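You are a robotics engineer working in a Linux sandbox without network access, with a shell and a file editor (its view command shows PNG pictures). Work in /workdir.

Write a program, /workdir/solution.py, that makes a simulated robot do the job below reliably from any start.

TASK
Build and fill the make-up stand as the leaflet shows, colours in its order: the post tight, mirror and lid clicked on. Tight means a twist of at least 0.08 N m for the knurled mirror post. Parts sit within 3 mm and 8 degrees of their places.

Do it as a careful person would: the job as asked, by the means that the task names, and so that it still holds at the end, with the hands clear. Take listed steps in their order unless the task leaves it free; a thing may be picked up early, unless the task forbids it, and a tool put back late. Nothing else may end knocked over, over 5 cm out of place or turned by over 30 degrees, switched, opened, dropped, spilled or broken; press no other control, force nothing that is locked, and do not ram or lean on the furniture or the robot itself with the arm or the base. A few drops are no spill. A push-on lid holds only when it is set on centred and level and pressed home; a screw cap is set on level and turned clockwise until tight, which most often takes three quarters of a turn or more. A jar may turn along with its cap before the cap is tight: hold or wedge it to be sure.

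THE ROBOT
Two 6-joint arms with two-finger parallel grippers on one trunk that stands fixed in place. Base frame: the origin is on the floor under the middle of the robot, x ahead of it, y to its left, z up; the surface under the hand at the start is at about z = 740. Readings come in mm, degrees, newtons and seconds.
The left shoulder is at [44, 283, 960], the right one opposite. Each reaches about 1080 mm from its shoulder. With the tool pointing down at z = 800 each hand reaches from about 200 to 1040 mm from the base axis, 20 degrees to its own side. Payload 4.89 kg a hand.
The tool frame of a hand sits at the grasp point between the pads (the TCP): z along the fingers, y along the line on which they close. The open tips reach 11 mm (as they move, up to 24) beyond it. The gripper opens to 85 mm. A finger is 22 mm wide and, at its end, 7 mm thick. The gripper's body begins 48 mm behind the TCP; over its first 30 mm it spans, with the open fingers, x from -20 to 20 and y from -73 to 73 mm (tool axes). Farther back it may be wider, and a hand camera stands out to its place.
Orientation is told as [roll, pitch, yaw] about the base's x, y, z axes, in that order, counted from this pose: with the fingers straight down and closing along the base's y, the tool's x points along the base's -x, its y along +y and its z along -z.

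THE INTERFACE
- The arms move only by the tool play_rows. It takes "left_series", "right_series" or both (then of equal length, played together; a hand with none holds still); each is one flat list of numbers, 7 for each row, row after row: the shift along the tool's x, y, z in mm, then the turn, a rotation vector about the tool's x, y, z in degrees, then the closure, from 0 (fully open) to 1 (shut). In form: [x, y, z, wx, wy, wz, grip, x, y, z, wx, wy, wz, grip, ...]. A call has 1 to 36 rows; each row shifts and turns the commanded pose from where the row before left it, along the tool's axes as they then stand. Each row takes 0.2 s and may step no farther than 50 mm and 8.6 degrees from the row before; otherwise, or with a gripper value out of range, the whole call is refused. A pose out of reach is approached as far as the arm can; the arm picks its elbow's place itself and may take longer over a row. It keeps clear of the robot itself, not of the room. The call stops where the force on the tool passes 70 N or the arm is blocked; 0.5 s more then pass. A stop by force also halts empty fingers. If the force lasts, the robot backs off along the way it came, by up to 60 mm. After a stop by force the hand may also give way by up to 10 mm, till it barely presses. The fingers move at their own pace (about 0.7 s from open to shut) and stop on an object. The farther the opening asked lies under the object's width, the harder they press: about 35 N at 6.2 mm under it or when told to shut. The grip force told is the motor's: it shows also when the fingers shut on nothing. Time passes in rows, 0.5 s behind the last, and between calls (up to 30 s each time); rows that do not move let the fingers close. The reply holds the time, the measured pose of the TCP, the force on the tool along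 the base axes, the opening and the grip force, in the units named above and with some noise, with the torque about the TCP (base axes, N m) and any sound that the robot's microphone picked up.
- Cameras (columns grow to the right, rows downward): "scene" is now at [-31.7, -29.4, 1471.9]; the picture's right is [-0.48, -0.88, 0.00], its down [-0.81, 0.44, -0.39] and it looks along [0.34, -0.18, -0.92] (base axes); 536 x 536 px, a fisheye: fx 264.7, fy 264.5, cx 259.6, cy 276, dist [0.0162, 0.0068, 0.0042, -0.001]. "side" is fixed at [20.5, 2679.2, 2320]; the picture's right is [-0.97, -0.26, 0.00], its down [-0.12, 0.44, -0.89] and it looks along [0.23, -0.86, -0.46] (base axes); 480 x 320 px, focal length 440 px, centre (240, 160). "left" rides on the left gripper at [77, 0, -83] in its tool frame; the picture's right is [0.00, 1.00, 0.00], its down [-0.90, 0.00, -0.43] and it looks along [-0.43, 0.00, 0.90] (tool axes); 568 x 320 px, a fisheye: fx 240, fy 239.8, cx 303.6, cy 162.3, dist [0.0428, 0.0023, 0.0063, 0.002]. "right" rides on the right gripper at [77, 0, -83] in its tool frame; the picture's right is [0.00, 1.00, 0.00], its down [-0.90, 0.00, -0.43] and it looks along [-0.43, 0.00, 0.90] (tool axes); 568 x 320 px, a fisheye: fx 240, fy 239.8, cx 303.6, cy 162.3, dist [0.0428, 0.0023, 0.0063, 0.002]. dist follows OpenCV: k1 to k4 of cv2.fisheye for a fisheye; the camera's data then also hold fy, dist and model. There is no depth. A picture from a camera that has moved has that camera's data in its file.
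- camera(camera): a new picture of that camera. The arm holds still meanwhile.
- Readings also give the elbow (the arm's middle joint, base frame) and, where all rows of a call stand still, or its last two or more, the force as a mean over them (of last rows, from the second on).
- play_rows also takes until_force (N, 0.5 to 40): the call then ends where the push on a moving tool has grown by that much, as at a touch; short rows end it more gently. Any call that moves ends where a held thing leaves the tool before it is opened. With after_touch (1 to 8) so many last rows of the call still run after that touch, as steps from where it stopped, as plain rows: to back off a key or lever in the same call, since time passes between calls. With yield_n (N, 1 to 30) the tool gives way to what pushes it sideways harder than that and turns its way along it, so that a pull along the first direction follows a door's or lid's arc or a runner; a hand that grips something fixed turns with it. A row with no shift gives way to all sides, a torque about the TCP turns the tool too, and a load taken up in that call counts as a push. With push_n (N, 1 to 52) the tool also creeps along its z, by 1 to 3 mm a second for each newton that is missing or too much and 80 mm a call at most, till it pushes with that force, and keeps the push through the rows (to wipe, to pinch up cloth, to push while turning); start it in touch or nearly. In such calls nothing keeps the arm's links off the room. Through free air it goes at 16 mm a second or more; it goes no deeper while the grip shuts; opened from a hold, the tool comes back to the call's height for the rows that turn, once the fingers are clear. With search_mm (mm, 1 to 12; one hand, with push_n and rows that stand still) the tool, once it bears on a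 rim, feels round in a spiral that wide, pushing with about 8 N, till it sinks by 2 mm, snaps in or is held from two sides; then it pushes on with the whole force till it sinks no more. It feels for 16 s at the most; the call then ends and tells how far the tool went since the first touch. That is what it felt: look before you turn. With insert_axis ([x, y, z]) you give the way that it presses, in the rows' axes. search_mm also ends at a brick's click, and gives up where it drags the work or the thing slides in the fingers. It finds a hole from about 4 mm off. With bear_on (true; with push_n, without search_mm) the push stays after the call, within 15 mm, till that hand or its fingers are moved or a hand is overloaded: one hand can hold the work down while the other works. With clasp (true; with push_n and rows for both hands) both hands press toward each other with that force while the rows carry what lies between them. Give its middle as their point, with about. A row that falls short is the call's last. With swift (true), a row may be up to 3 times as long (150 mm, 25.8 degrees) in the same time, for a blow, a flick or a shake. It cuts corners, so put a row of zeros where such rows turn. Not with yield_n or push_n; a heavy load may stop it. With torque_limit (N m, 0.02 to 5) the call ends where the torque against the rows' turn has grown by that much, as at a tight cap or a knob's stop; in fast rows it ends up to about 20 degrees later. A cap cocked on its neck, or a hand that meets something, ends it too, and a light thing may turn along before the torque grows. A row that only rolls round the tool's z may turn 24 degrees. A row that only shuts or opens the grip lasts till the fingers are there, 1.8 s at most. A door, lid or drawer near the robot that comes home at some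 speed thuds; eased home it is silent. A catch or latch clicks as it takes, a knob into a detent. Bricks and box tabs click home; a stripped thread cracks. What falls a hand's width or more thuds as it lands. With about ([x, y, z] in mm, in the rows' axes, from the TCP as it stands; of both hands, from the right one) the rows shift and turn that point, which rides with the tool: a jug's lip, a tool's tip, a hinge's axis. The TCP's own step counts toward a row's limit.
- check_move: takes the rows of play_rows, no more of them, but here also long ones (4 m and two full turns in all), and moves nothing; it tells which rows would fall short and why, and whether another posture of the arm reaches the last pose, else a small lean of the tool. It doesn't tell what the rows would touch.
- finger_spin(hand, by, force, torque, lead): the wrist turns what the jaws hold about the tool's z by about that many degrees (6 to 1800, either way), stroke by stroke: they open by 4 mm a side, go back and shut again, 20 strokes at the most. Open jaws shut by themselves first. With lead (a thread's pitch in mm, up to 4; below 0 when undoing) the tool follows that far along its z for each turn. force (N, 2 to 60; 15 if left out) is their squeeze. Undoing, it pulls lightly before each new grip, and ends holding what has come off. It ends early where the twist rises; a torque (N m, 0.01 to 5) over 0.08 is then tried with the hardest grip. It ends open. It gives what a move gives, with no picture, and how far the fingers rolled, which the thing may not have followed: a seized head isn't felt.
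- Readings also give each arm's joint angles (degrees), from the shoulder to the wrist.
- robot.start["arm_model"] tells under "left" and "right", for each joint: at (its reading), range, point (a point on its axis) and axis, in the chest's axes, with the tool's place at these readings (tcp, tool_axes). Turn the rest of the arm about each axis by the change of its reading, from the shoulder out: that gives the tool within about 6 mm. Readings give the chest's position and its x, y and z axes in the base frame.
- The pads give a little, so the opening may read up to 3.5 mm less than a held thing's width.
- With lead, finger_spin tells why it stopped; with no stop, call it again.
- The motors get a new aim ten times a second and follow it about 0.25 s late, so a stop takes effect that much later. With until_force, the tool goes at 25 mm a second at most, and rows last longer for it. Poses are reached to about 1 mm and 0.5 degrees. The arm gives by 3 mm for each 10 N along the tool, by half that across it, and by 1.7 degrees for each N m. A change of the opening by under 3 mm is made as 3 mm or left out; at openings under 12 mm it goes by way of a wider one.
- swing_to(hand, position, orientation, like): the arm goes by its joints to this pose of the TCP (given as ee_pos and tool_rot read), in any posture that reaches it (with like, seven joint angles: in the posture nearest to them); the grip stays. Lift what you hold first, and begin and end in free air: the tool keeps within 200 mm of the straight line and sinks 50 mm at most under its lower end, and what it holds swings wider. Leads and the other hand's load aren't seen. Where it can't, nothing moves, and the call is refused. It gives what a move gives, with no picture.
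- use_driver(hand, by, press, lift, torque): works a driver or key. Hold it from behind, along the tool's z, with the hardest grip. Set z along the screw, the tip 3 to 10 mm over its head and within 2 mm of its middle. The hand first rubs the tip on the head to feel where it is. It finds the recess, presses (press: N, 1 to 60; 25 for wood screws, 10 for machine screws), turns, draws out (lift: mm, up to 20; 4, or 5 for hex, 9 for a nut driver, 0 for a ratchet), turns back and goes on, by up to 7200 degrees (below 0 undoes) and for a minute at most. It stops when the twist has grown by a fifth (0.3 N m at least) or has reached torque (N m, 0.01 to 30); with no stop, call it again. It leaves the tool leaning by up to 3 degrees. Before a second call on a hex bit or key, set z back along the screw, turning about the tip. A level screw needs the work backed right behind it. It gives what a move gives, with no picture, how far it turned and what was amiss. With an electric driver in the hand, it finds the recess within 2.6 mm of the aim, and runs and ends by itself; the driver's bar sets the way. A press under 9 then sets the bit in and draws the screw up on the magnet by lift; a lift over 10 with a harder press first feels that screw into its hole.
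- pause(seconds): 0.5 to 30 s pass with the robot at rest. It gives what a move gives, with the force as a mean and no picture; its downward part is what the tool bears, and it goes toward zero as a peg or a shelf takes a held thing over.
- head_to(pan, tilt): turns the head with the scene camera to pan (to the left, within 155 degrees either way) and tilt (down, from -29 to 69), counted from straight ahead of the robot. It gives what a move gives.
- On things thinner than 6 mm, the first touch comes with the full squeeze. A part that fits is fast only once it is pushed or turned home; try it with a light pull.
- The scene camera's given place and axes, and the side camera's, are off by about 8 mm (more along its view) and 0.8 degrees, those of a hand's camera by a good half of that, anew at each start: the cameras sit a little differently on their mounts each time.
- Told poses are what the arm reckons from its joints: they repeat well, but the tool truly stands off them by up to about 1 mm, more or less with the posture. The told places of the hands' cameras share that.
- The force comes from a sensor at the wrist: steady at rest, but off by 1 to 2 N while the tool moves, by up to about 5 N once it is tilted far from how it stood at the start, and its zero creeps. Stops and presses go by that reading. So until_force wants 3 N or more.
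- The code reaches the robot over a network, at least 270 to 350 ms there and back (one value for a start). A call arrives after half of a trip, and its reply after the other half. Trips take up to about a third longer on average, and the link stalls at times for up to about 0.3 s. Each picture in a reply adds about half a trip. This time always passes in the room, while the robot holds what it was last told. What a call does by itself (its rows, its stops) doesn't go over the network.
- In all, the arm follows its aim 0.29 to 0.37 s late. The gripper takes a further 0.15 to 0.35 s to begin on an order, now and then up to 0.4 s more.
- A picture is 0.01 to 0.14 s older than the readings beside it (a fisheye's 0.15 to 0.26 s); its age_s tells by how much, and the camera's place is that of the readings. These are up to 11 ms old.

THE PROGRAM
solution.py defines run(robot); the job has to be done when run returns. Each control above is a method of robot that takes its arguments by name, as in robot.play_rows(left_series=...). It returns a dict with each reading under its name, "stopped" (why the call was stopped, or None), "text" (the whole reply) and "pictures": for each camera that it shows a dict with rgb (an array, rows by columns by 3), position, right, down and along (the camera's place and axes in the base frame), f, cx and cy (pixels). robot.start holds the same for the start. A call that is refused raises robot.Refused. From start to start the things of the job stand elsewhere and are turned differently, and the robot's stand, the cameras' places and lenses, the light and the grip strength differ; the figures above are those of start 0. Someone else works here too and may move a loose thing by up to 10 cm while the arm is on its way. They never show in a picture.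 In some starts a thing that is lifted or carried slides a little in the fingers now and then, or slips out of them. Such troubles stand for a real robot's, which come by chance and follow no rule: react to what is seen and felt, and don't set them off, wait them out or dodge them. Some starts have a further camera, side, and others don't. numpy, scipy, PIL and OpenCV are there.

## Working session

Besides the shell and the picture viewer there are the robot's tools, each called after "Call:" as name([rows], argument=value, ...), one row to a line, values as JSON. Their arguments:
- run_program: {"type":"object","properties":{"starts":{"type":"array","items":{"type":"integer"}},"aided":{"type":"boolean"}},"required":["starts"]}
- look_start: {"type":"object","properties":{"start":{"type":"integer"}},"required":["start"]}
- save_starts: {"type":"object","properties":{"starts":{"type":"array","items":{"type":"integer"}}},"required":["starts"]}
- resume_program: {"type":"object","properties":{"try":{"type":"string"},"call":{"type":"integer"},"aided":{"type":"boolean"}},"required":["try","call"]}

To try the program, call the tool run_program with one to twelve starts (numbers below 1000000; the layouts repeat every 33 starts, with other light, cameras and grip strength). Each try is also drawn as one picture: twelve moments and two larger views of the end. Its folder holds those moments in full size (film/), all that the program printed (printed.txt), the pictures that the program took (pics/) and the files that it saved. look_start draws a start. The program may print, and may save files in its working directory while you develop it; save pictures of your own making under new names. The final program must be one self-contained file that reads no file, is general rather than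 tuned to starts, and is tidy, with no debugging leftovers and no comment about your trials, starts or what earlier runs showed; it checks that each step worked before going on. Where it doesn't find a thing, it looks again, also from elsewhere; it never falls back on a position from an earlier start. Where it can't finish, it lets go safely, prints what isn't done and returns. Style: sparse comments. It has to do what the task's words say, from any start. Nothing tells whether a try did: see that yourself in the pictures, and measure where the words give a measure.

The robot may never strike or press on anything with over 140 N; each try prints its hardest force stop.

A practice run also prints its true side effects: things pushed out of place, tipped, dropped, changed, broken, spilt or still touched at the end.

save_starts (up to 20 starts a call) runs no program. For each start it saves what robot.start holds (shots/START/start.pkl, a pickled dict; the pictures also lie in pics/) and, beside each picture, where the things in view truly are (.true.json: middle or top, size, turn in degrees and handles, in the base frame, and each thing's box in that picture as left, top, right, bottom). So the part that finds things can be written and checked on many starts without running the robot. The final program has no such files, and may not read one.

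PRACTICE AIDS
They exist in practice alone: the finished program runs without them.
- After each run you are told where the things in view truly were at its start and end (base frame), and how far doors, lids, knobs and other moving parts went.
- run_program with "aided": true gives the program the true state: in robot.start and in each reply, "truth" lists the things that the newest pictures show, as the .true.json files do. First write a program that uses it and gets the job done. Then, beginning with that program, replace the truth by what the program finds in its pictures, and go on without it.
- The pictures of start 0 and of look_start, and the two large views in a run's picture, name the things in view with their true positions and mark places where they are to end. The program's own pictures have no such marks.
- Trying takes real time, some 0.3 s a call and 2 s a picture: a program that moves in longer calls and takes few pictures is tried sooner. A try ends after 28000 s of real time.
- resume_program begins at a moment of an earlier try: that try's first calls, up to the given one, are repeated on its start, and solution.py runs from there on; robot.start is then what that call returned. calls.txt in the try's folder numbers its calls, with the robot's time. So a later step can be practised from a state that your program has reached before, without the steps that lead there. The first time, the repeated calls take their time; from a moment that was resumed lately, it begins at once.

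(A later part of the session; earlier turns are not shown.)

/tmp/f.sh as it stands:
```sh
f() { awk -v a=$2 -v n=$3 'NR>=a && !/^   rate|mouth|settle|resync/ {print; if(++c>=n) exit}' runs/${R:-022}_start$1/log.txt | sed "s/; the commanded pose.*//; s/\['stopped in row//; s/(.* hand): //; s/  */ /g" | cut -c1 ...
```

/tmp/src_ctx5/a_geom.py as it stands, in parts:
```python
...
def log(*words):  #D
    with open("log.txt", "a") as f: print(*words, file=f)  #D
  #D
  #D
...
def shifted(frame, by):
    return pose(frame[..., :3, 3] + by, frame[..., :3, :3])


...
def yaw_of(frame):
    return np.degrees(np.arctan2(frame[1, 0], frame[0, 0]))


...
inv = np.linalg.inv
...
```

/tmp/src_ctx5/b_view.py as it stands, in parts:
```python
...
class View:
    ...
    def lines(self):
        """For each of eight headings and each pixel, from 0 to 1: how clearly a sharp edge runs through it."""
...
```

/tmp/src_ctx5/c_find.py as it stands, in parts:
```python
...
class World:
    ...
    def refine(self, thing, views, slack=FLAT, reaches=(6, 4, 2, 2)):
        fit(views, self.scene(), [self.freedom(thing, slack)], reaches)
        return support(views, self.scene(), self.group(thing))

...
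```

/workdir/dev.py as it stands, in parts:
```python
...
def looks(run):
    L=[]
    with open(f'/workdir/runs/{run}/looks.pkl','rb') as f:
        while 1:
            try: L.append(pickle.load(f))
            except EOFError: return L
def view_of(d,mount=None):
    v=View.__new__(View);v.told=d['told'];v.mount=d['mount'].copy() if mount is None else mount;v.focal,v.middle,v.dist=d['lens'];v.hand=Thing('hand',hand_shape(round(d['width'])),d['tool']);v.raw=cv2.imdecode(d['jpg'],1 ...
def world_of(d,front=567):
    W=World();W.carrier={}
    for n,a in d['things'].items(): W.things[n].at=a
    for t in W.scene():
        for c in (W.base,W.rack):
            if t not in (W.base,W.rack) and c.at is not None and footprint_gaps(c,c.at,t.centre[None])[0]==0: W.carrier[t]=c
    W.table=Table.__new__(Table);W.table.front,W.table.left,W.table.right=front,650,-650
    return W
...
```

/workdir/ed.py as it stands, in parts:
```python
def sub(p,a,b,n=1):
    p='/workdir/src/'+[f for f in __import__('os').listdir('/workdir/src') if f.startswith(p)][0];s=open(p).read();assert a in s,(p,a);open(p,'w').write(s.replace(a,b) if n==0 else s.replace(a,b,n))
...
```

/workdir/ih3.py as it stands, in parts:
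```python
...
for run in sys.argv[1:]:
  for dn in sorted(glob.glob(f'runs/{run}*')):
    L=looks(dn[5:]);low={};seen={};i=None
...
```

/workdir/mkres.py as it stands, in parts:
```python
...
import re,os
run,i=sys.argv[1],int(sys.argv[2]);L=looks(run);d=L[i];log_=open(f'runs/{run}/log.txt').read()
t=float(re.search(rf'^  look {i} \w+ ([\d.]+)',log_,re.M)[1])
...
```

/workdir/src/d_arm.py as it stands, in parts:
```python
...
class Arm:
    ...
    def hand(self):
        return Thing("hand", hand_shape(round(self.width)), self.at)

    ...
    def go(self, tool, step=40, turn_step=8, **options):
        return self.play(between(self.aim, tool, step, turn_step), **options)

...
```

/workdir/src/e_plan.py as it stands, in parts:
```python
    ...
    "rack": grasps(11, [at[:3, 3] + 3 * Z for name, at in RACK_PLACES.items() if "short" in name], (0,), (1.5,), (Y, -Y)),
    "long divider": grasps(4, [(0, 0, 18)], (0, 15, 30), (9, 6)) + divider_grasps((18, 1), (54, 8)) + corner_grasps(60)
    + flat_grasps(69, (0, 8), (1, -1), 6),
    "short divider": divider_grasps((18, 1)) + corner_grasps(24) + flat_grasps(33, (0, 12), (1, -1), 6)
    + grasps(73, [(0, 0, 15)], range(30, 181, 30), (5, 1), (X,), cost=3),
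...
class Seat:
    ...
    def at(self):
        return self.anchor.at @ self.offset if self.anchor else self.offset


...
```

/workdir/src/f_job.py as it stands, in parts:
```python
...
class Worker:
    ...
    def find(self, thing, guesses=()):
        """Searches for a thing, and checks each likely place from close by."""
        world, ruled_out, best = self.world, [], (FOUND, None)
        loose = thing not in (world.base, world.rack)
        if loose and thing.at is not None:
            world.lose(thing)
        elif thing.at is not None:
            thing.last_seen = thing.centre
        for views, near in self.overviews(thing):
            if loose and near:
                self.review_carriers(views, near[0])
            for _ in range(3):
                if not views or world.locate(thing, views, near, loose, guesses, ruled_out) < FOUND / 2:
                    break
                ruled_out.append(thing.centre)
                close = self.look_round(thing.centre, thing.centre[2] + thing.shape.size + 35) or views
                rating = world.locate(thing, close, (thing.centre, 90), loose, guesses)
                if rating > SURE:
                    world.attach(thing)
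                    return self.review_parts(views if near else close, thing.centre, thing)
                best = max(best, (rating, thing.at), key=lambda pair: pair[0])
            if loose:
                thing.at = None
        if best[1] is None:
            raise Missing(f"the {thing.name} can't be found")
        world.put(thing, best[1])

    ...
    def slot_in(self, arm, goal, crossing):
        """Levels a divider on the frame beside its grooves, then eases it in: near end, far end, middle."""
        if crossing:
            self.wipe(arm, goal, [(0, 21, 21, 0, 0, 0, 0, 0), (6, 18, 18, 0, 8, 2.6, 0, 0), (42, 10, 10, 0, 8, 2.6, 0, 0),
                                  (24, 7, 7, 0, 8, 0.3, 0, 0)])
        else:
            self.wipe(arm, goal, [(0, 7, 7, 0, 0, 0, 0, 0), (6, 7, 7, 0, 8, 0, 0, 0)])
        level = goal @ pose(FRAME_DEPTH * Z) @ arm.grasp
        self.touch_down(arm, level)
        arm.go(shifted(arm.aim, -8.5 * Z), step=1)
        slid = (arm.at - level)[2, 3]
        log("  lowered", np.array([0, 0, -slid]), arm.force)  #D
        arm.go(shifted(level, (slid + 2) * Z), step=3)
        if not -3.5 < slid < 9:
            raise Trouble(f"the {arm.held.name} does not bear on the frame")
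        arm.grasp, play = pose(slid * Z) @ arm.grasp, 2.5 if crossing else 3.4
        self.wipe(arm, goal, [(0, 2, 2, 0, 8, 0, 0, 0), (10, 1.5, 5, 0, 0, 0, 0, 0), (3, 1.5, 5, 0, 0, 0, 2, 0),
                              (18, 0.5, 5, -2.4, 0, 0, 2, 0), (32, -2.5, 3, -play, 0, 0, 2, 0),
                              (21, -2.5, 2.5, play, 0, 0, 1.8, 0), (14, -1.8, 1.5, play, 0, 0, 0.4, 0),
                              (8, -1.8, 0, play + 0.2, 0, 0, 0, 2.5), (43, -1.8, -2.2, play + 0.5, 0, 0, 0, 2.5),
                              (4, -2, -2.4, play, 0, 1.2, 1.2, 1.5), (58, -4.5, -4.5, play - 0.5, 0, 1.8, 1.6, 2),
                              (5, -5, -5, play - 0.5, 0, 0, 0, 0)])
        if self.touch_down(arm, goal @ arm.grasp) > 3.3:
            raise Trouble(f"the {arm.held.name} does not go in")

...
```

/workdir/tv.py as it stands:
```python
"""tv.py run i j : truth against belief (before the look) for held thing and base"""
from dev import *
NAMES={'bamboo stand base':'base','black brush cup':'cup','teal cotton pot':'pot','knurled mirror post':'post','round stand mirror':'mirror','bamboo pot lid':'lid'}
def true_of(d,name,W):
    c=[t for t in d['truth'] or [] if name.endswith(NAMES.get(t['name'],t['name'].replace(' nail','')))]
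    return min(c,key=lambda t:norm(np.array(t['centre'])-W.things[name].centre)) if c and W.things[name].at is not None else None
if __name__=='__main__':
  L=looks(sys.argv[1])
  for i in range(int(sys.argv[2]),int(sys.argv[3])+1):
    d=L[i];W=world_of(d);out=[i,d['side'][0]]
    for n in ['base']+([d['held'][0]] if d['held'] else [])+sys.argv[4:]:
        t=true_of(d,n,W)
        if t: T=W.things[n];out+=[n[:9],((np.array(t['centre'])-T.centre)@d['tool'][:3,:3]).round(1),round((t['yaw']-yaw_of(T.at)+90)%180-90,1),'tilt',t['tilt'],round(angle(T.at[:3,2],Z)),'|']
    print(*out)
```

```bash
cd /workdir; export OMP_NUM_THREADS=1; cat > dv2.py <<'E'
"""dv2.py runs : each short divider insertion with its true errors and the readings"""
from tv import *
import re
for run in sys.argv[1:]:
  for dn in sorted(glob.glob(f'runs/{run}*')):
    L=looks(dn[5:]);lines=open(dn+'/log.txt').read().split('\n');cur=None
    for k,l in enumerate(lines):
        if l.startswith('place'): cur=l if 'short divider' in l and '754' in l[-10:] else None
        if l.startswith('  look'): i=int(l.split()[1])
        if cur and l.startswith('  wiped (7'):
            d=L[i];W=world_of(d);n=d['held'][0];T=W.things[n];v=view_of(d);v.hand.at=d['tool']
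            W.carrier={W.things[a]:W.things[b] for a,b in d['carriers'].items()}
            W.refine(W.base,[v]);T.taken_from=d['held'][1]
            t,b,ld=true_of(d,n,W),true_of(d,'base',W),true_of(d,'long divider',W);A=d['tool'][:3,:3]
            g=(inv(d['tool'])@T.at)[:3,3]
            if not(t and b and ld): cur=None;continue
            s=np.array([-np.sign(-g[0]*(inv(d['tool'])@T.at)[0,0]**0),1,1])
            e=(np.array(t['centre'])-T.centre)@A;eb=(np.array(b['centre'])-W.base.centre)@A;el=(np.array(ld['centre'])-W.things['long divider'].centre)@A
            nxt=[x for x in lines[k:k+10] if x.startswith(('  wiped','  lowered','TROUBLE'))]
            print(dn[5:].replace('_start',' '),n[:3],'x',round(g[0]),'e',e.round(1),'b',eb[:2].round(1),'l',el[:2].round(1),'yaw',round((t['yaw']-yaw_of(T.at)-b['yaw']+yaw_of(W.base.at)+90)%180-90,1),'piv',t['tilt'],re.sub(' +',' ',' '.join(x[9:].split(']')[0].split('[')[-1] for x in nxt if x.startswith('  wiped (-5'))),'MISS' if 'TROUBLE' in ''.join(nxt) else '');cur=None
E
python dv2.py 028 2>&1 | sed 's/  */ /g' | cut -c1-150
```

```text
028 165 fir x 18 e [ 1.7 -0.5 -0.5] b [ 1.4 -0.8] l [ 2.3 -0.8] yaw -0.0 piv 0 -0.23 0.47 -0.06 
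028 165 sec x -18 e [ 1.8 -0.9 0.4] b [ 1.7 -0.1] l [ 1.7 -0.4] yaw 0.2 piv 0 -0.08 1.24 0.24 
028 165 thi x 18 e [ 2.4 -0.6 -0.1] b [ 2.2 -0.5] l [ 2.2 -1. ] yaw -0.0 piv 0 -0.4 0.93 0.04 
028 167 fir x -17 e [-0.4 0.7 0.2] b [-0.5 0.5] l [-0.6 0.3] yaw -0.1 piv 0 0.13 0.4 -0.46 
028 167 sec x -17 e [-1.4 0.4 2.2] b [-0.7 0.2] l [-0.8 0.2] yaw -0.3 piv 2 0.29 0.59 -0.26 
028 167 thi x 18 e [-1.2 0.4 0.2] b [-0.2 1.4] l [-0.2 0.4] yaw 0.0 piv 0 0.65 0.88 -0.66 
028 168 fir x -18 e [ 1.1 -0.2 -0.1] b [1. 0.5] l [1. 0.5] yaw -0.3 piv 0 -0.29 0.66 4.64 MISS
028 168 fir x 19 e [-0.1 -0.3 -0.2] b [ 0.1 -0.1] l [ 0.1 -0.2] yaw 0.0 piv 0 0.08 0.29 0.34 
028 168 sec x 18 e [ 0.9 -0.2 -0.2] b [1.1 0. ] l [ 1.1 -0. ] yaw -0.1 piv 0 -0.15 0.64 0.34 
028 168 thi x 18 e [ 1.1 -0.5 -0.2] b [ 1. -0.1] l [ 1. -0.1] yaw -0.3 piv 0 -0.37 0.08 0.14 
028 171 fir x 18 e [ 1.7 -0.2 -0.2] b [ 2.1 -0.4] l [1.9 0.1] yaw 0.0 piv 0 0.2 0.1 0.34 
028 171 sec x 18 e [ 1.7 -0. 0.3] b [1.9 0.2] l [2.6 0.5] yaw -0.0 piv 0 0.16 0.3 0.24 
028 171 thi x 18 e [ 0.7 -0. -0.3] b [1.2 0.1] l [ 1.6 -0.4] yaw 1.0 piv 0 0.15 -0.01 0.44 
028 172 fir x 17 e [ 0.2 -0. 0.4] b [-0.7 1.3] l [-1. 0.1] yaw 0.1 piv 0 -0.61 0.41 -0.46 
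028 172 sec x 18 e [-0.2 0.2 -0.3] b [-0.8 0.3] l [-0.8 0.5] yaw 0.0 piv 0 -0.8 0.43 -0.46 
028 172 thi x -19 e [ 0.3 -0.1 -0.4] b [-0.9 -0.3] l [-0.9 0. ] yaw -0.3 piv 0 -0.43 0.02 -0.26 
028 175 fir x 19 e [ 0.9 -0.9 -0.1] b [ 0.6 -0.6] l [ 0.6 -1.2] yaw 0.3 piv 0 0.82 0.04 4.84 MISS
028 175 fir x -18 e [ 0.5 -0.1 -0.1] b [0.2 0.2] l [ 0.2 -0.3] yaw 0.2 piv 0 -0.52 0.37 -0.06 
028 175 sec x 19 e [ 0.9 0. -1.1] b [ 1.1 -1. ] l [ 1.2 -0.3] yaw 0.2 piv 1 -0.29 0.19 -0.16 
028 175 thi x -18 e [ 0.4 -0.9 -0.5] b [ 1.1 -0.6] l [ 1.1 -1.2] yaw -0.2 piv 0 0.57 -0.05 4.94 MISS
028 175 thi x -18 e [ 1. -0.4 -0.1] b [ 0.8 -0.1] l [ 0.8 -0.6] yaw -0.3 piv 0 0.07 0.18 0.14 
028 178 fir x 19 e [ 0.3 -0.6 0. ] b [-0.6 -1. ] l [-0.6 -1.4] yaw -0.7 piv 0 0.11 0.14 -0.16 
028 178 sec x 19 e [ 0. -1.5 0.2] b [-0. -0.6] l [ 0.1 -0.9] yaw 0.2 piv 0 0.33 0.48 0.34 
028 178 thi x -18 e [ 0.6 -1.2 2.3] b [-0.6 -1.3] l [-0.6 -1.6] yaw 0.1 piv 3 0.12 0.54 2.64 MISS
028 178 thi x 19 e [0.1 0.6 0.6] b [-0.4 0.3] l [0.3 0.7] yaw -0.0 piv 0 -0.54 0.61 0.14 
028 181 fir x 18 e [-1. 1.6 -0.2] b [-0.1 0.2] l [0. 0.5] yaw -0.0 piv 0 0.26 -0.31 -0.36 
028 181 sec x 18 e [-1. 1.2 0. ] b [-0.2 0.8] l [-0. 1.] yaw -0.1 piv 0 0.35 -0.18 -0.06 
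028 181 thi x -19 e [-0.2 0.7 0.1] b [0.4 1.1] l [-0.5 0.3] yaw -0.0 piv 0 0.17 -0.31 -0.26 
028 182 fir x 19 e [-0.7 0.7 -0.5] b [ 0.8 -0. ] l [0.8 0.6] yaw 0.9 piv 0 0.71 0.45 0.14 
028 182 sec x 19 e [ 0.1 0.5 -0.1] b [0.6 0.3] l [0.6 1. ] yaw -0.1 piv 0 1.23 0.39 0.04 
028 182 thi x 18 e [-1.3 0.5 -0.4] b [0.7 0.3] l [ 0.7 -0. ] yaw 0.7 piv 0 0.88 0.04 3.84 MISS
028 182 thi x 19 e [ 0.4 1. -0.5] b [1. 0.8] l [1. 1.5] yaw 0.8 piv 0 -0.76 0.71 0.84 
028 183 fir x -18 e [ 0.9 -1.1 0. ] b [ 0.7 -1.1] l [ 0.6 -0.4] yaw -0.1 piv 0 0.38 -0.13 0.14 
028 183 sec x -18 e [ 1.1 -1.1 -0. ] b [ 0.9 -0.1] l [ 0.6 -0.4] yaw 0.2 piv 0 0.23 -0.26 0.04 
028 183 thi x 18 e [ 0.2 -0.6 -0.2] b [ 0.3 -0.1] l [ 0.1 -0.3] yaw 0.0 piv 0 0.78 -0. 4.84 MISS
028 183 thi x 18 e [ 0.2 -0.5 0.1] b [ 0.8 -0.5] l [ 0.5 -0.7] yaw 0.1 piv 0 -0.34 0.48 0.24 
```

```bash
cd /workdir; . /tmp/f.sh; R=028; for s in 167 178 182; do n=$(grep -n "mirror does not click" runs/028_start$s/log.txt | head -1 | cut -d: -f1); f $s $((n-20)) 42; done; grep -c "press" runs/021_*/log.txt | tr '\n' ' '
```

```text
 track rack 0.7 [-0.06 0.48 -0. ]
 gripped 12.0 [-0.34 -0.04 -0.3 ] [ 0. -0.1 0.2]
place mirror left 1.3 yaw -86 [738.16 -21.27 816.5 ]
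 look 59 left 1071.2 [738.3 -21.3 956.9]
 track base 0.58 [-0.34 0.42 0. ]
 in hand 0.84 slide 0.0 swing 0 unslid 0.84 0.46 [-0.04 -0.3 -0.02] [-0.1 -0.01 -0.08]
 look 60 left 1076.8 [738.3 -21.5 940.1]
 track base 0.57 [ 0.26 -0.03 0. ]
 in hand 0.81 slide 0.0 swing 0 unslid 0.81 0.35 [0.01 0.07 0. ] [ 0.04 -0. 0.07]
 left 1084.9 [738.5 -21.6 919.2] [-0.4 -0.4 0.4] 12.0 []
 lowered [-0.4 0.13 0.88]
 press [738.5 -21.6 919.2] [-0.7 -0.3 3.9]
 press [738.6 -21.6 919.1] [-1.3 0. 7.4]
 press [738.6 -21.7 919.1] [-1.8 0.3 11.1]
 press [738.8 -21.7 919. ] [-2.1 0.6 14.7]
 press [738.9 -21.7 919. ] [-2.6 0.8 16.6]
 press [738.9 -21.5 918.5] [-2.8 0.6 19.3]
 press [738.5 -21.4 916.5] [-1.3 0.4 20.1]
TROUBLE the mirror does not click on
place mirror left 0.9 yaw -86 [738.08 -20.91 816.5 ]
 look 61 left 1101.5 [738.6 -21.4 956.6]
 track base 0.58 [ 0.04 0.01 -0. ]
 in hand 0.87 slide 0.0 swing 0 unslid 0.87 0.5 [ 0.01 0.03 -0.03] [-0.05 0.01 -0.09]
 look 62 left 1106.8 [738.4 -21.4 940.3]
 track base 0.58 [-0.24 -0.07 -0. ]
 in hand 0.84 slide 0.0 swing 0 unslid 0.84 0.39 [ 0. -0.05 -0.03] [ 0.01 0. -0. ]
 left 1115.1 [738.8 -21.5 916.4] [0.3 0.2 0.4] 12.0 []
 lowered [-0.26 0.62 3.62]
 press [738.8 -21.6 916.3] [-0.1 0.7 3.8]
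 press [738.8 -21.6 916.2] [-0.7 0.7 7.3]
 press [738.9 -21.6 916.1] [-1. 1.2 11.2]
 press [738.9 -21.6 916.1] [-1.5 1.2 13. ]
 press [739. -21.6 916. ] [-2. 1.8 16.7]
 press [738.8 -21.4 915.4] [-1.4 0.3 19.5]
 left 1124.9 [738.2 -21.3 912.6] [-1.9 0.2 19.4] 12.0 ['heard: snap']
 press [738.2 -21.3 912.6] [-1.9 0.2 19.4]
 look 63 left 1132.3 [738.3 -21.3 957.3]
 track base 0.56 [0. 0.23 0. ]
 seated mirror 0.77 0.11 [-0.13 -0.31 -0.6 ] 0.2
pick cup left 1.6 tilt 0 yaw -2 [751.57 206.29 817.35]
 look 64 left 1145.4 [752. 206.5 861.3]
 track cup 0.8 [ 0.41 -2.47 -0. ]

place mirror left 2.1 yaw -70 [850.66 -33.23 816.5 ]
 look 87 left 1448.1 [850.2 -30.5 955.1]
 track base 0.59 [-0.94 1.06 -0. ]
 in hand 0.83 slide 0.0 swing 0 unslid 0.83 0.64 [-0.02 -0.03 0.01] [ 0.01 -0.01 -0.05]
 look 88 left 1453.2 [849.7 -29.7 938.3]
 track base 0.59 [-0.06 -0.14 0. ]
 in hand 0.89 slide 0.0 swing 0 unslid 0.89 0.54 [-0.02 -0.16 0.01] [ 0.01 -0. -0.05]
 left 1462.4 [849.2 -28.8 918.2] [ 0.6 -1. 0.7] 11.9 []
 lowered [-0.04 0.6 0.85]
 press [849.2 -28.7 918. ] [ 0.1 -0.9 3.5]
 press [849.3 -28.7 917.9] [-0.4 -0.7 7. ]
 press [849.4 -28.6 917.8] [-0.5 -0.8 8.3]
 press [849.4 -28.6 917.8] [-0.4 -1. 11.8]
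 press [849.6 -28.5 917.7] [-1.1 -0.6 14.9]
 press [849. -28.3 917.5] [-0.1 -0.9 18.2]
 press [849.2 -28.4 915.6] [ 0. -1.2 18.9]
TROUBLE the mirror does not click on
place mirror left 1.8 yaw -70 [849.61 -32.15 816.5 ]
 look 89 left 1481.0 [848.4 -28.7 956.2]
 track base 0.6 [ 0.11 -0.1 -0. ]
 in hand 0.79 slide 0.0 swing 0 unslid 0.79 0.57 [-0.01 0.11 0.01] [ 0. -0. 0.]
 look 90 left 1486.1 [848.7 -28.5 939.3]
 track base 0.59 [-0.16 0.19 -0. ]
 in hand 0.8 slide 0.0 swing 0 unslid 0.8 0.46 [-0.01 -0.38 -0. ] [ 0. -0. -0.04]
 left 1494.4 [848.7 -28.3 915.6] [ 0.5 -1.1 1. ] 11.9 []
 lowered [1.14 0.05 3.22]
 press [848.7 -28.3 915.5] [ 0.6 -1.1 4.1]
 press [848.7 -28.2 915.4] [ 0.2 -1. 7.5]
 press [848.8 -28.2 915.4] [ 0.2 -1. 8.9]
 press [848.9 -28.2 915.3] [-0.4 -1. 12.1]
 press [849.1 -28.2 915.2] [-0.3 -0.9 15.2]
 press [849.1 -28.6 915. ] [-0.8 -1. 18.2]
 press [848.8 -28.5 913.3] [ 0.2 -1.3 19.1]
 look 91 left 1511.1 [848.6 -28.5 957.9]
 track mirror 0.83 [0.18 0.27 0. ]
 left 1519.6 [846.8 -25.6 947.9] [ 0.3 -0.7 1.7] 0.0 []
 lowered [ 0.29 -0.57 -1.34]
 press [846.8 -25.5 947.8] [ 0.2 -0.5 4.4]
 press [846.8 -25.4 947.7] [ 0.4 -0.6 7.7]
 press [846.9 -25.3 947.6] [ 0.1 -0.5 10.9]
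 press [846.8 -25.6 947.6] [ 0.2 0.4 13.9]
 press [847. -25.2 947.5] [-0.2 -0.4 15.3]

 gripped 12.0 [-0.73 0.47 -0.34] [-0.5 -0.3 1.1]
place mirror left 3.4 yaw -91 [906.19 129.36 816.5 ]
 look 65 left 1097.8 [906.5 133. 956.9]
 track base 0.6 [-0.3 -0.07 -0. ]
 in hand 0.73 slide 0.0 swing 0 unslid 0.73 0.12 [-0.02 0.9 -0.09] [ 0.02 -0.01 0.04]
 look 66 left 1103.2 [905.5 132.7 939.7]
 track base 0.6 [ 0.19 -0.23 -0. ]
 in hand 0.76 slide 0.0 swing 0 unslid 0.76 0.25 [-0.01 0.04 -0.06] [ 0.04 -0. -0.02]
 left 1113.4 [904.9 132.5 919. ] [0.1 0.7 2.1] 12.0 []
 lowered [ 0.32 -0.29 0.58]
 press [905. 132.5 918.9] [-0.3 0.7 5.4]
 press [905.1 132.6 918.8] [-0.3 1. 9.1]
 press [905.1 132.6 918.8] [-0.7 0.7 10.9]
 press [905. 132.5 918.7] [-0.3 1. 13.3]
 press [905.2 132.6 918.7] [-1.3 0.3 17. ]
 press [905.2 132.3 918.5] [-1.4 0.7 20. ]
 press [905.2 131.7 915.9] [-0.6 0.9 18.7]
TROUBLE the mirror does not click on
place mirror left 2.9 yaw -91 [906.07 128.99 816.5 ]
 look 67 left 1130.0 [905.6 132.5 956.3]
 track base 0.6 [-0.24 0.51 -0. ]
 in hand 0.64 slide 0.0 swing 0 unslid 0.64 0.36 [ 0. 0.09 -0.01] [ 0.02 -0. -0.03]
 look 68 left 1134.9 [905.8 133.3 939.7]
 track base 0.6 [ 0.17 -0.4 -0. ]
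 in hand 0.66 slide 0.0 swing 0 unslid 0.66 0.32 [ 0. -0.18 -0.02] [ 0.08 -0. -0.02]
 left 1145.5 [905.5 132.7 916. ] [-0.8 -0.4 2.5] 12.0 []
 lowered [1.17 0.3 3.42]
 press [905.5 132.7 916. ] [-0.7 0. 5.2]
 press [905.6 132.7 915.9] [-0.8 0. 8.9]
 press [905.6 132.8 915.9] [-1. 0. 10.7]
 press [905.7 132.8 915.8] [-1.5 0.1 14.1]
 press [905.8 132.9 915.8] [-1.5 0.1 17.3]
 press [905.8 132.8 914.9] [-1.2 0.1 18.9]
 press [905.7 132.7 913.2] [-0.8 -0.3 19.3]
 look 69 left 1161.8 [905.2 133.1 957.6]
 track mirror 0.81 [ 0.11 0.59 -0. ]
 left 1170.5 [906.8 136.3 947.7] [-0.7 0.6 2.5] 0.0 []
 lowered [ 0.12 0.62 -1.09]
 press [906.8 136.4 947.6] [-1. 0.5 5.5]
 press [906.8 136.6 947.5] [-1. 0.8 9. ]
 press [906.7 136.2 947.4] [-0.6 1.6 12.3]
 press [906.8 136.5 947.3] [-1.1 1. 15.6]

runs/021_start110/log.txt:10 runs/021_start113/log.txt:9 runs/021_start114/log.txt:11 runs/021_start116/log.txt:18 runs/021_start117/log.txt:11 runs/021_start118/log.txt:9 runs/021_start119/log.txt:11 runs/021_start120/log.txt:10 runs/021_start121/log.txt:11 runs/021_start122/log.txt:9 runs/021_start123/log.txt:11 runs/021_start124/log.txt:19 
```

```bash
cd /workdir; export OMP_NUM_THREADS=1; cat > dv3.py <<'E'
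from tv import *
import re
for run in sys.argv[1:]:
  for dn in sorted(glob.glob(f'runs/{run}*')):
    L=looks(dn[5:]);lines=open(dn+'/log.txt').read().split('\n');cur=None;out=[]
    for k,l in enumerate(lines):
        if l.startswith('place'): cur=l if 'short divider' in l and '754' in l[-10:] else None
        if l.startswith('  look'): i=int(l.split()[1])
        if cur and l.startswith('  wiped (7'):
            d=L[i];W=world_of(d);n=d['held'][0];T=W.things[n]
            b=true_of(d,'base',W);A=d['tool'][:3,:3];g=(inv(T.at)@d['tool'])[0,3]
            b2=next((t for j in range(i+1,i+4) for t in L[j]['truth'] if 'base' in t['name']),None)
            nxt=[x for x in lines[k:k+10] if x.startswith(('  wiped','  lowered','TROUBLE'))]
            if b and b2:
              m=(np.array(b2['centre'])-b['centre'])@T.at[:3,:3]*np.array([np.sign(g),1,1])
              out.append(f"{n[:2]}({m[0]:.0f},{m[1]:.0f},{b2['yaw']-b['yaw']:.0f})"+('MISS' if 'TROUBLE' in ''.join(nxt) else ''))
            cur=None
    print(dn[5:],*out)
E
python dv3.py 028 021 2>&1 | cut -c1-150
```

```text
028_start165 fi(-2,1,0) se(2,-0,0) th(-2,1,0)
028_start167 fi(1,-0,0) se(2,-1,0) th(-1,-0,0)
028_start168 fi(1,4,0)MISS fi(-2,0,0) se(-2,0,0) th(-2,0,0)
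028_start171 fi(-1,-1,0) se(-1,-1,0) th(-2,-0,1)
028_start172 fi(-3,-1,0) se(-2,0,1) th(3,1,0)
028_start175 fi(-1,3,0)MISS fi(3,-0,0) se(-2,-1,0) th(1,4,0)MISS th(2,0,0)
028_start178 fi(-3,-0,0) se(-2,0,0) th(4,1,-1)MISS th(-2,2,0)
028_start181 fi(-1,0,0) se(-2,0,-1) th(1,0,1)
028_start182 fi(-0,0,1) se(-1,-1,-1) th(-2,3,0)MISS th(-1,-0,1)
028_start183 fi(2,-1,0) se(2,0,0) th(-1,4,0)MISS th(-2,-0,0)
021_start110 fi(-1,-0,0) se(0,0,0) th(-2,-0,0)
021_start113 fi(4,-0,1) se(3,1,0) th(4,-0,0)
021_start114 fi(-3,-1,0) se(-3,0,0) th(3,-1,0)
021_start116 fi(-3,-1,0) se(-3,0,0) th(-2,0,0)
021_start117 fi(1,0,0) se(0,0,0) th(-1,0,0)
021_start118 fi(3,0,-1) se(3,0,0) th(4,1,0)
021_start119 fi(-2,-0,0) se(-2,-0,1) th(-1,1,0)
021_start120 fi(2,0,0) se(2,0,0) th(2,1,1)
021_start121 fi(-1,-1,0) se(-0,0,0) th(-1,-0,0)
021_start122 fi(2,5,0)MISS fi(-1,0,0) se(0,0,0)MISS se(-2,-0,0) th(-2,-0,0)
021_start123 fi(-2,1,-1)MISS fi(3,1,0) se(-2,-0,0) th(-4,-1,0)
021_start124 fi(2,0,1) se(-3,-1,0) th(2,0,0)
```

```bash
cd /workdir; cat ed.py; python - <<'E'
from ed import *
sub('f','''        arm.go(shifted(level, (slid + 2) * Z), step=3)
''','''        arm.go(shifted(arm.aim, ((arm.at - arm.aim)[2, 3] + 2) * Z), step=3)
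''')
E
grep -n "arm.at - arm.aim" src/f_job.py; ./build.sh x_div.py; grep -h "" runs/01[0-9]*/printed.txt | grep '^[+-]' | head -20
```

```text
def sub(p,a,b,n=1):
    p='/workdir/src/'+[f for f in __import__('os').listdir('/workdir/src') if f.startswith(p)][0];s=open(p).read();assert a in s,(p,a);open(p,'w').write(s.replace(a,b) if n==0 else s.replace(a,b,n))
def cut(p,a,b,new):
    p='/workdir/src/'+[f for f in __import__('os').listdir('/workdir/src') if f.startswith(p)][0];s=open(p).read();i=s.index(a);j=s.index(b,i) if b else len(s);open(p,'w').write(s[:i]+new+s[j:])
326:        arm.go(shifted(arm.aim, ((arm.at - arm.aim)[2, 3] + 2) * Z), step=3)
346:        arm.go(shifted(arm.aim, (arm.at - arm.aim)[2, 3] * Z), step=2)
2291 solution.py
+++++++-+++-+-+-
++++++++----++-+
++++++++-++++-++++-
+++-++++++-+-++++++
+++++-++++-+-+
+++-
++++++++++++-++++++
+++++-++++++-+++++-
```

Call:
run_program(starts=[168,175,183,122,182,123], aided=true)

```text
start 168: the program crashed; ended at 268 s after 99 calls; force stops 0; side effects: none; picture: runs/029_start168/film.png
truly, at the start (base frame, mm): bamboo stand base middle [813.0, 169.0, 755.0], turned -178.0 degrees; long divider middle [1003.0, 386.0, 763.0], turned -76.0 degrees; short divider middle [950.0, 414.0, 763.0], turned -76.0 degrees; short divider middle [906.0, 403.0, 763.0], turned -76.0 degrees; short divider middle [864.0, 393.0, 763.0], turned -76.0 degrees; black brush cup middle [649.0, 351.0, 783.0], turned -174.0 degrees; teal cotton pot middle [1044.0, -193.0, 768.0], turned 66.0 degrees; red lipstick middle [922.0, -312.0, 776.0], turned 131.0 degrees; red nail polish middle [808.0, -171.0, 776.0], turned -54.0 degrees; orange lipstick middle [733.0, 30.0, 776.0], turned 60.0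 degrees; orange nail polish middle [790.0, -264.0, 776.0], turned 11.0 degrees; pink lipstick middle [851.0, -410.0, 776.0], turned -62.0 degrees; pink nail polish middle [682.0, -274.0, 776.0], turned 65.0 degrees; purple lipstick middle [671.0, -57.0, 776.0], turned 176.0 degrees; purple nail polish middle [886.0, -128.0, 776.0], turned 56.0 degrees; knurled mirror post middle [612.0, 84.0, 751.0], turned 146.0 degrees
truly, at the end (base frame, mm): bamboo stand base middle [813.0, 169.0, 755.0], turned -178.0 degrees; long divider middle [1003.0, 386.0, 763.0], turned -76.0 degrees; short divider middle [950.0, 414.0, 763.0], turned -76.0 degrees; short divider middle [906.0, 403.0, 763.0], turned -76.0 degrees; short divider middle [864.0, 393.0, 763.0], turned -76.0 degrees; black brush cup middle [649.0, 351.0, 783.0], turned -174.0 degrees; teal cotton pot middle [1044.0, -193.0, 768.0], turned 66.0 degrees; red lipstick middle [922.0, -312.0, 776.0], turned 131.0 degrees; red nail polish middle [808.0, -171.0, 776.0], turned -54.0 degrees; orange lipstick middle [733.0, 30.0, 776.0], turned 60.0 degrees; orange nail polish middle [790.0, -264.0, 776.0], turned 11.0 degrees; pink lipstick middle [851.0, -410.0, 776.0], turned -62.0 degrees; pink nail polish middle [682.0, -274.0, 776.0], turned 65.0 degrees; purple lipstick middle [671.0, -57.0, 776.0], turned 176.0 degrees; purple nail polish middle [886.0, -128.0, 776.0], turned 56.0 degrees; knurled mirror post middle [612.0, 84.0, 751.0], turned 146.0 degrees
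Traceback (most recent call last):
  File "solution.py", line 2256, in run
    job.take_stock(); job.persist(job.arrange, lambda: job.arranged)
    ~~~~~~~~~~~~~~^^
  File "solution.py", line 1932, in take_stock
    self.find(thing)
    ~~~~~~~~~^^^^^^^
  File "solution.py", line 1627, in find
    raise Missing(f"the {thing.name} can't be found")
<run_path>.Missing: the pot can't be found

start 175: the program ran to its end; ended at 2675 s after 698 calls; force stops 0; side effects: none; picture: runs/029_start175/film.png
truly, at the start (base frame, mm): bamboo stand base middle [813.0, -48.0, 755.0], turned -91.0 degrees; long divider middle [965.0, 202.0, 763.0], turned -101.0 degrees; short divider middle [928.0, 250.0, 763.0], turned -101.0 degrees; short divider middle [884.0, 259.0, 763.0], turned -101.0 degrees; short divider middle [842.0, 267.0, 763.0], turned -101.0 degrees; black brush cup middle [642.0, 189.0, 783.0], turned -167.0 degrees; teal cotton pot middle [667.0, -48.0, 768.0], turned -171.0 degrees; red lipstick middle [657.0, -298.0, 776.0], turned 46.0 degrees; red nail polish middle [821.0, -396.0, 776.0], turned 143.0 degrees; orange lipstick middle [775.0, -265.0, 776.0], turned -94.0 degrees; orange nail polish middle [848.0, -282.0, 776.0], turned 106.0 degrees; pink lipstick middle [694.0, -236.0, 776.0], turned -19.0 degrees; pink nail polish middle [932.0, 63.0, 776.0], turned -169.0 degrees; purple lipstick middle [1059.0, -326.0, 776.0], turned 27.0 degrees; purple nail polish middle [607.0, -272.0, 776.0], turned 77.0 degrees; knurled mirror post middle [650.0, 81.0, 752.0], turned 162.0 degrees
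truly, at the end (base frame, mm): bamboo stand base middle [785.0, -56.0, 755.0], turned -95.0 degrees; long divider middle [755.0, -53.0, 769.0], turned -95.0 degrees; short divider middle [755.0, -53.0, 769.0], turned 175.0 degrees; short divider middle [759.0, -17.0, 769.0], turned 175.0 degrees; short divider middle [752.0, -89.0, 769.0], turned 175.0 degrees; black brush cup middle [642.0, 189.0, 783.0], turned -167.0 degrees; teal cotton pot middle [667.0, -48.0, 768.0], turned -171.0 degrees; red lipstick middle [657.0, -298.0, 776.0], turned 46.0 degrees; red nail polish middle [821.0, -396.0, 776.0], turned 143.0 degrees; orange lipstick middle [775.0, -265.0, 776.0], turned -94.0 degrees; orange nail polish middle [848.0, -282.0, 776.0], turned 106.0 degrees; pink lipstick middle [694.0, -236.0, 776.0], turned -19.0 degrees; pink nail polish middle [932.0, 63.0, 776.0], turned -169.0 degrees; purple lipstick middle [1059.0, -326.0, 776.0], turned 27.0 degrees; purple nail polish middle [607.0, -272.0, 776.0], turned 77.0 degrees; knurled mirror post middle [650.0, 81.0, 752.0], turned 162.0 degrees
++++++++-++++++++++

start 183: the program ran to its end; ended at 1636 s after 443 calls; force stops 0; side effects: none; picture: runs/029_start183/film.png
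truly, at the start (base frame, mm): bamboo stand base middle [834.0, 75.0, 755.0], turned 83.0 degrees; long divider middle [949.0, 366.0, 763.0], turned -99.0 degrees; short divider middle [911.0, 413.0, 763.0], turned -99.0 degrees; short divider middle [866.0, 420.0, 763.0], turned -99.0 degrees; short divider middle [824.0, 426.0, 763.0], turned -99.0 degrees; black brush cup middle [715.0, 348.0, 783.0], turned 110.0 degrees; teal cotton pot middle [627.0, 5.0, 768.0], turned -86.0 degrees; red lipstick middle [755.0, -300.0, 776.0], turned 72.0 degrees; red nail polish middle [797.0, -145.0, 776.0], turned -137.0 degrees; orange lipstick middle [872.0, -179.0, 776.0], turned 100.0 degrees; orange nail polish middle [649.0, -358.0, 776.0], turned -8.0 degrees; pink lipstick middle [757.0, -349.0, 776.0], turned -76.0 degrees; pink nail polish middle [698.0, 229.0, 776.0], turned 132.0 degrees; purple lipstick middle [897.0, -289.0, 776.0], turned 15.0 degrees; purple nail polish middle [669.0, -78.0, 776.0], turned 179.0 degrees; knurled mirror post middle [621.0, 215.0, 751.0], turned 142.0 degrees
truly, at the end (base frame, mm): bamboo stand base middle [809.0, 72.0, 755.0], turned 80.0 degrees; long divider middle [839.0, 67.0, 769.0], turned -100.0 degrees; short divider middle [839.0, 67.0, 769.0], turned 170.0 degrees; short divider middle [832.0, 32.0, 769.0], turned 170.0 degrees; short divider middle [873.0, 194.0, 756.0], turned -163.0 degrees; black brush cup middle [715.0, 348.0, 783.0], turned 110.0 degrees; teal cotton pot middle [627.0, 5.0, 768.0], turned -86.0 degrees; red lipstick middle [755.0, -300.0, 776.0], turned 72.0 degrees; red nail polish middle [797.0, -145.0, 776.0], turned -137.0 degrees; orange lipstick middle [872.0, -179.0, 776.0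], turned 100.0 degrees; orange nail polish middle [649.0, -358.0, 776.0], turned -8.0 degrees; pink lipstick middle [757.0, -349.0, 776.0], turned -76.0 degrees; pink nail polish middle [698.0, 229.0, 776.0], turned 132.0 degrees; purple lipstick middle [897.0, -289.0, 776.0], turned 15.0 degrees; purple nail polish middle [669.0, -78.0, 776.0], turned 179.0 degrees; knurled mirror post middle [621.0, 215.0, 751.0], turned 142.0 degrees
+---++++++++++ dropped

start 122: the program ran to its end; ended at 3195 s after 863 calls; force stops 0; side effects: none; picture: runs/029_start122/film.png
truly, at the start (base frame, mm): bamboo stand base middle [907.0, -98.0, 755.0], turned -60.0 degrees; long divider middle [900.0, 221.0, 763.0], turned -75.0 degrees; short divider middle [846.0, 248.0, 763.0], turned -75.0 degrees; short divider middle [803.0, 237.0, 763.0], turned -75.0 degrees; short divider middle [761.0, 226.0, 763.0], turned -75.0 degrees; black brush cup middle [653.0, -97.0, 783.0], turned -88.0 degrees; teal cotton pot middle [690.0, -255.0, 768.0], turned -40.0 degrees; red lipstick middle [793.0, -537.0, 776.0], turned -95.0 degrees; red nail polish middle [725.0, -88.0, 776.0], turned -89.0 degrees; orange lipstick middle [662.0, 55.0, 776.0], turned 22.0 degrees; orange nail polish middle [615.0, -435.0, 776.0], turned -167.0 degrees; pink lipstick middle [611.0, -220.0, 776.0], turned -147.0 degrees; pink nail polish middle [927.0, -422.0, 776.0], turned -6.0 degrees; purple lipstick middle [635.0, -376.0, 776.0], turned -15.0 degrees; purple nail polish middle [971.0, -373.0, 776.0], turned -65.0 degrees; knurled mirror post middle [698.0, -16.0, 751.0], turned 93.0 degrees
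truly, at the end (base frame, mm): bamboo stand base middle [823.0, -53.0, 755.0], turned -75.0 degrees; long divider middle [862.0, -15.0, 776.0], turned 34.0 degrees; short divider middle [862.0, -16.0, 775.0], turned 137.0 degrees; short divider middle [784.0, -26.0, 769.0], turned 15.0 degrees; short divider middle [659.0, 161.0, 755.0], turned 0.0 degrees; black brush cup middle [653.0, -97.0, 783.0], turned -88.0 degrees; teal cotton pot middle [690.0, -255.0, 768.0], turned -40.0 degrees; red lipstick middle [793.0, -537.0, 776.0], turned -95.0 degrees; red nail polish middle [725.0, -88.0, 776.0], turned -89.0 degrees; orange lipstick middle [662.0, 55.0, 776.0], turned 22.0 degrees; orange nail polish middle [615.0, -435.0, 776.0], turned -167.0 degrees; pink lipstick middle [611.0, -220.0, 776.0], turned -147.0 degrees; pink nail polish middle [927.0, -422.0, 776.0], turned -6.0 degrees; purple lipstick middle [635.0, -376.0, 776.0], turned -15.0 degrees; purple nail polish middle [971.0, -373.0, 776.0], turned -65.0 degrees; knurled mirror post middle [694.0, -17.0, 751.0], turned 93.0 degrees
++--++++++++++-----

start 182: the program ran to its end; ended at 517 s after 211 calls; force stops 0; side effects: none; picture: runs/029_start182/film.png
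truly, at the start (base frame, mm): bamboo stand base middle [859.0, 135.0, 755.0], turned -91.0 degrees; long divider middle [955.0, 385.0, 763.0], turned -90.0 degrees; short divider middle [910.0, 425.0, 763.0], turned -90.0 degrees; short divider middle [865.0, 425.0, 763.0], turned -90.0 degrees; short divider middle [822.0, 425.0, 763.0], turned -90.0 degrees; black brush cup middle [668.0, 205.0, 783.0], turned 116.0 degrees; teal cotton pot middle [984.0, 48.0, 768.0], turned 13.0 degrees; red lipstick middle [712.0, -350.0, 776.0], turned 30.0 degrees; red nail polish middle [737.0, 177.0, 776.0], turned -33.0 degrees; orange lipstick middle [705.0, 10.0, 776.0], turned -99.0 degrees; orange nail polish middle [1039.0, -138.0, 776.0], turned 147.0 degrees; pink lipstick middle [976.0, -287.0, 776.0], turned -70.0 degrees; pink nail polish middle [915.0, -79.0, 776.0], turned -75.0 degrees; purple lipstick middle [710.0, -173.0, 776.0], turned 106.0 degrees; purple nail polish middle [785.0, -158.0, 776.0], turned -84.0 degrees; knurled mirror post middle [865.0, 563.0, 751.0], turned 153.0 degrees
truly, at the end (base frame, mm): bamboo stand base middle [859.0, 125.0, 755.0], turned -91.0 degrees; long divider middle [721.0, 320.0, 755.0], turned -180.0 degrees; short divider middle [910.0, 425.0, 763.0], turned -90.0 degrees; short divider middle [865.0, 425.0, 763.0], turned -90.0 degrees; short divider middle [822.0, 425.0, 763.0], turned -90.0 degrees; black brush cup middle [668.0, 205.0, 783.0], turned 116.0 degrees; teal cotton pot middle [984.0, 48.0, 768.0], turned 13.0 degrees; red lipstick middle [712.0, -350.0, 776.0], turned 30.0 degrees; red nail polish middle [737.0, 177.0, 776.0], turned -33.0 degrees; orange lipstick middle [705.0, 10.0, 776.0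], turned -99.0 degrees; orange nail polish middle [1039.0, -138.0, 776.0], turned 147.0 degrees; pink lipstick middle [976.0, -287.0, 776.0], turned -70.0 degrees; pink nail polish middle [915.0, -79.0, 776.0], turned -75.0 degrees; purple lipstick middle [710.0, -173.0, 776.0], turned 106.0 degrees; purple nail polish middle [785.0, -158.0, 776.0], turned -84.0 degrees; knurled mirror post middle [865.0, 563.0, 751.0], turned 153.0 degrees
+---

start 123: the program ran to its end; ended at 536 s after 212 calls; force stops 0; side effects: none; picture: runs/029_start123/film.png
truly, at the start (base frame, mm): bamboo stand base middle [793.0, 45.0, 755.0], turned -87.0 degrees; long divider middle [806.0, 303.0, 763.0], turned -93.0 degrees; short divider middle [763.0, 345.0, 763.0], turned -93.0 degrees; short divider middle [718.0, 348.0, 763.0], turned -93.0 degrees; short divider middle [675.0, 350.0, 763.0], turned -93.0 degrees; black brush cup middle [790.0, 483.0, 783.0], turned 88.0 degrees; teal cotton pot middle [939.0, 14.0, 768.0], turned -174.0 degrees; red lipstick middle [777.0, -195.0, 776.0], turned 94.0 degrees; red nail polish middle [819.0, -267.0, 776.0], turned 158.0 degrees; orange lipstick middle [654.0, -337.0, 776.0], turned 162.0 degrees; orange nail polish middle [755.0, -253.0, 776.0], turned 145.0 degrees; pink lipstick middle [914.0, -307.0, 776.0], turned 148.0 degrees; pink nail polish middle [679.0, -200.0, 776.0], turned 37.0 degrees; purple lipstick middle [734.0, -364.0, 776.0], turned -113.0 degrees; purple nail polish middle [903.0, -235.0, 776.0], turned -90.0 degrees; knurled mirror post middle [637.0, -42.0, 751.0], turned 68.0 degrees
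truly, at the end (base frame, mm): bamboo stand base middle [791.0, 40.0, 755.0], turned -86.0 degrees; long divider middle [919.0, 258.0, 755.0], turned -180.0 degrees; short divider middle [763.0, 345.0, 763.0], turned -93.0 degrees; short divider middle [718.0, 348.0, 763.0], turned -93.0 degrees; short divider middle [675.0, 350.0, 763.0], turned -93.0 degrees; black brush cup middle [790.0, 483.0, 783.0], turned 88.0 degrees; teal cotton pot middle [939.0, 14.0, 768.0], turned -174.0 degrees; red lipstick middle [777.0, -195.0, 776.0], turned 94.0 degrees; red nail polish middle [819.0, -267.0, 776.0], turned 158.0 degrees; orange lipstick middle [654.0, -337.0, 776.0], turned 162.0 degrees; orange nail polish middle [755.0, -253.0, 776.0], turned 145.0 degrees; pink lipstick middle [914.0, -307.0, 776.0], turned 148.0 degrees; pink nail polish middle [679.0, -200.0, 776.0], turned 37.0 degrees; purple lipstick middle [734.0, -364.0, 776.0], turned -113.0 degrees; purple nail polish middle [903.0, -235.0, 776.0], turned -90.0 degrees; knurled mirror post middle [637.0, -42.0, 751.0], turned 68.0 degrees
+---
```

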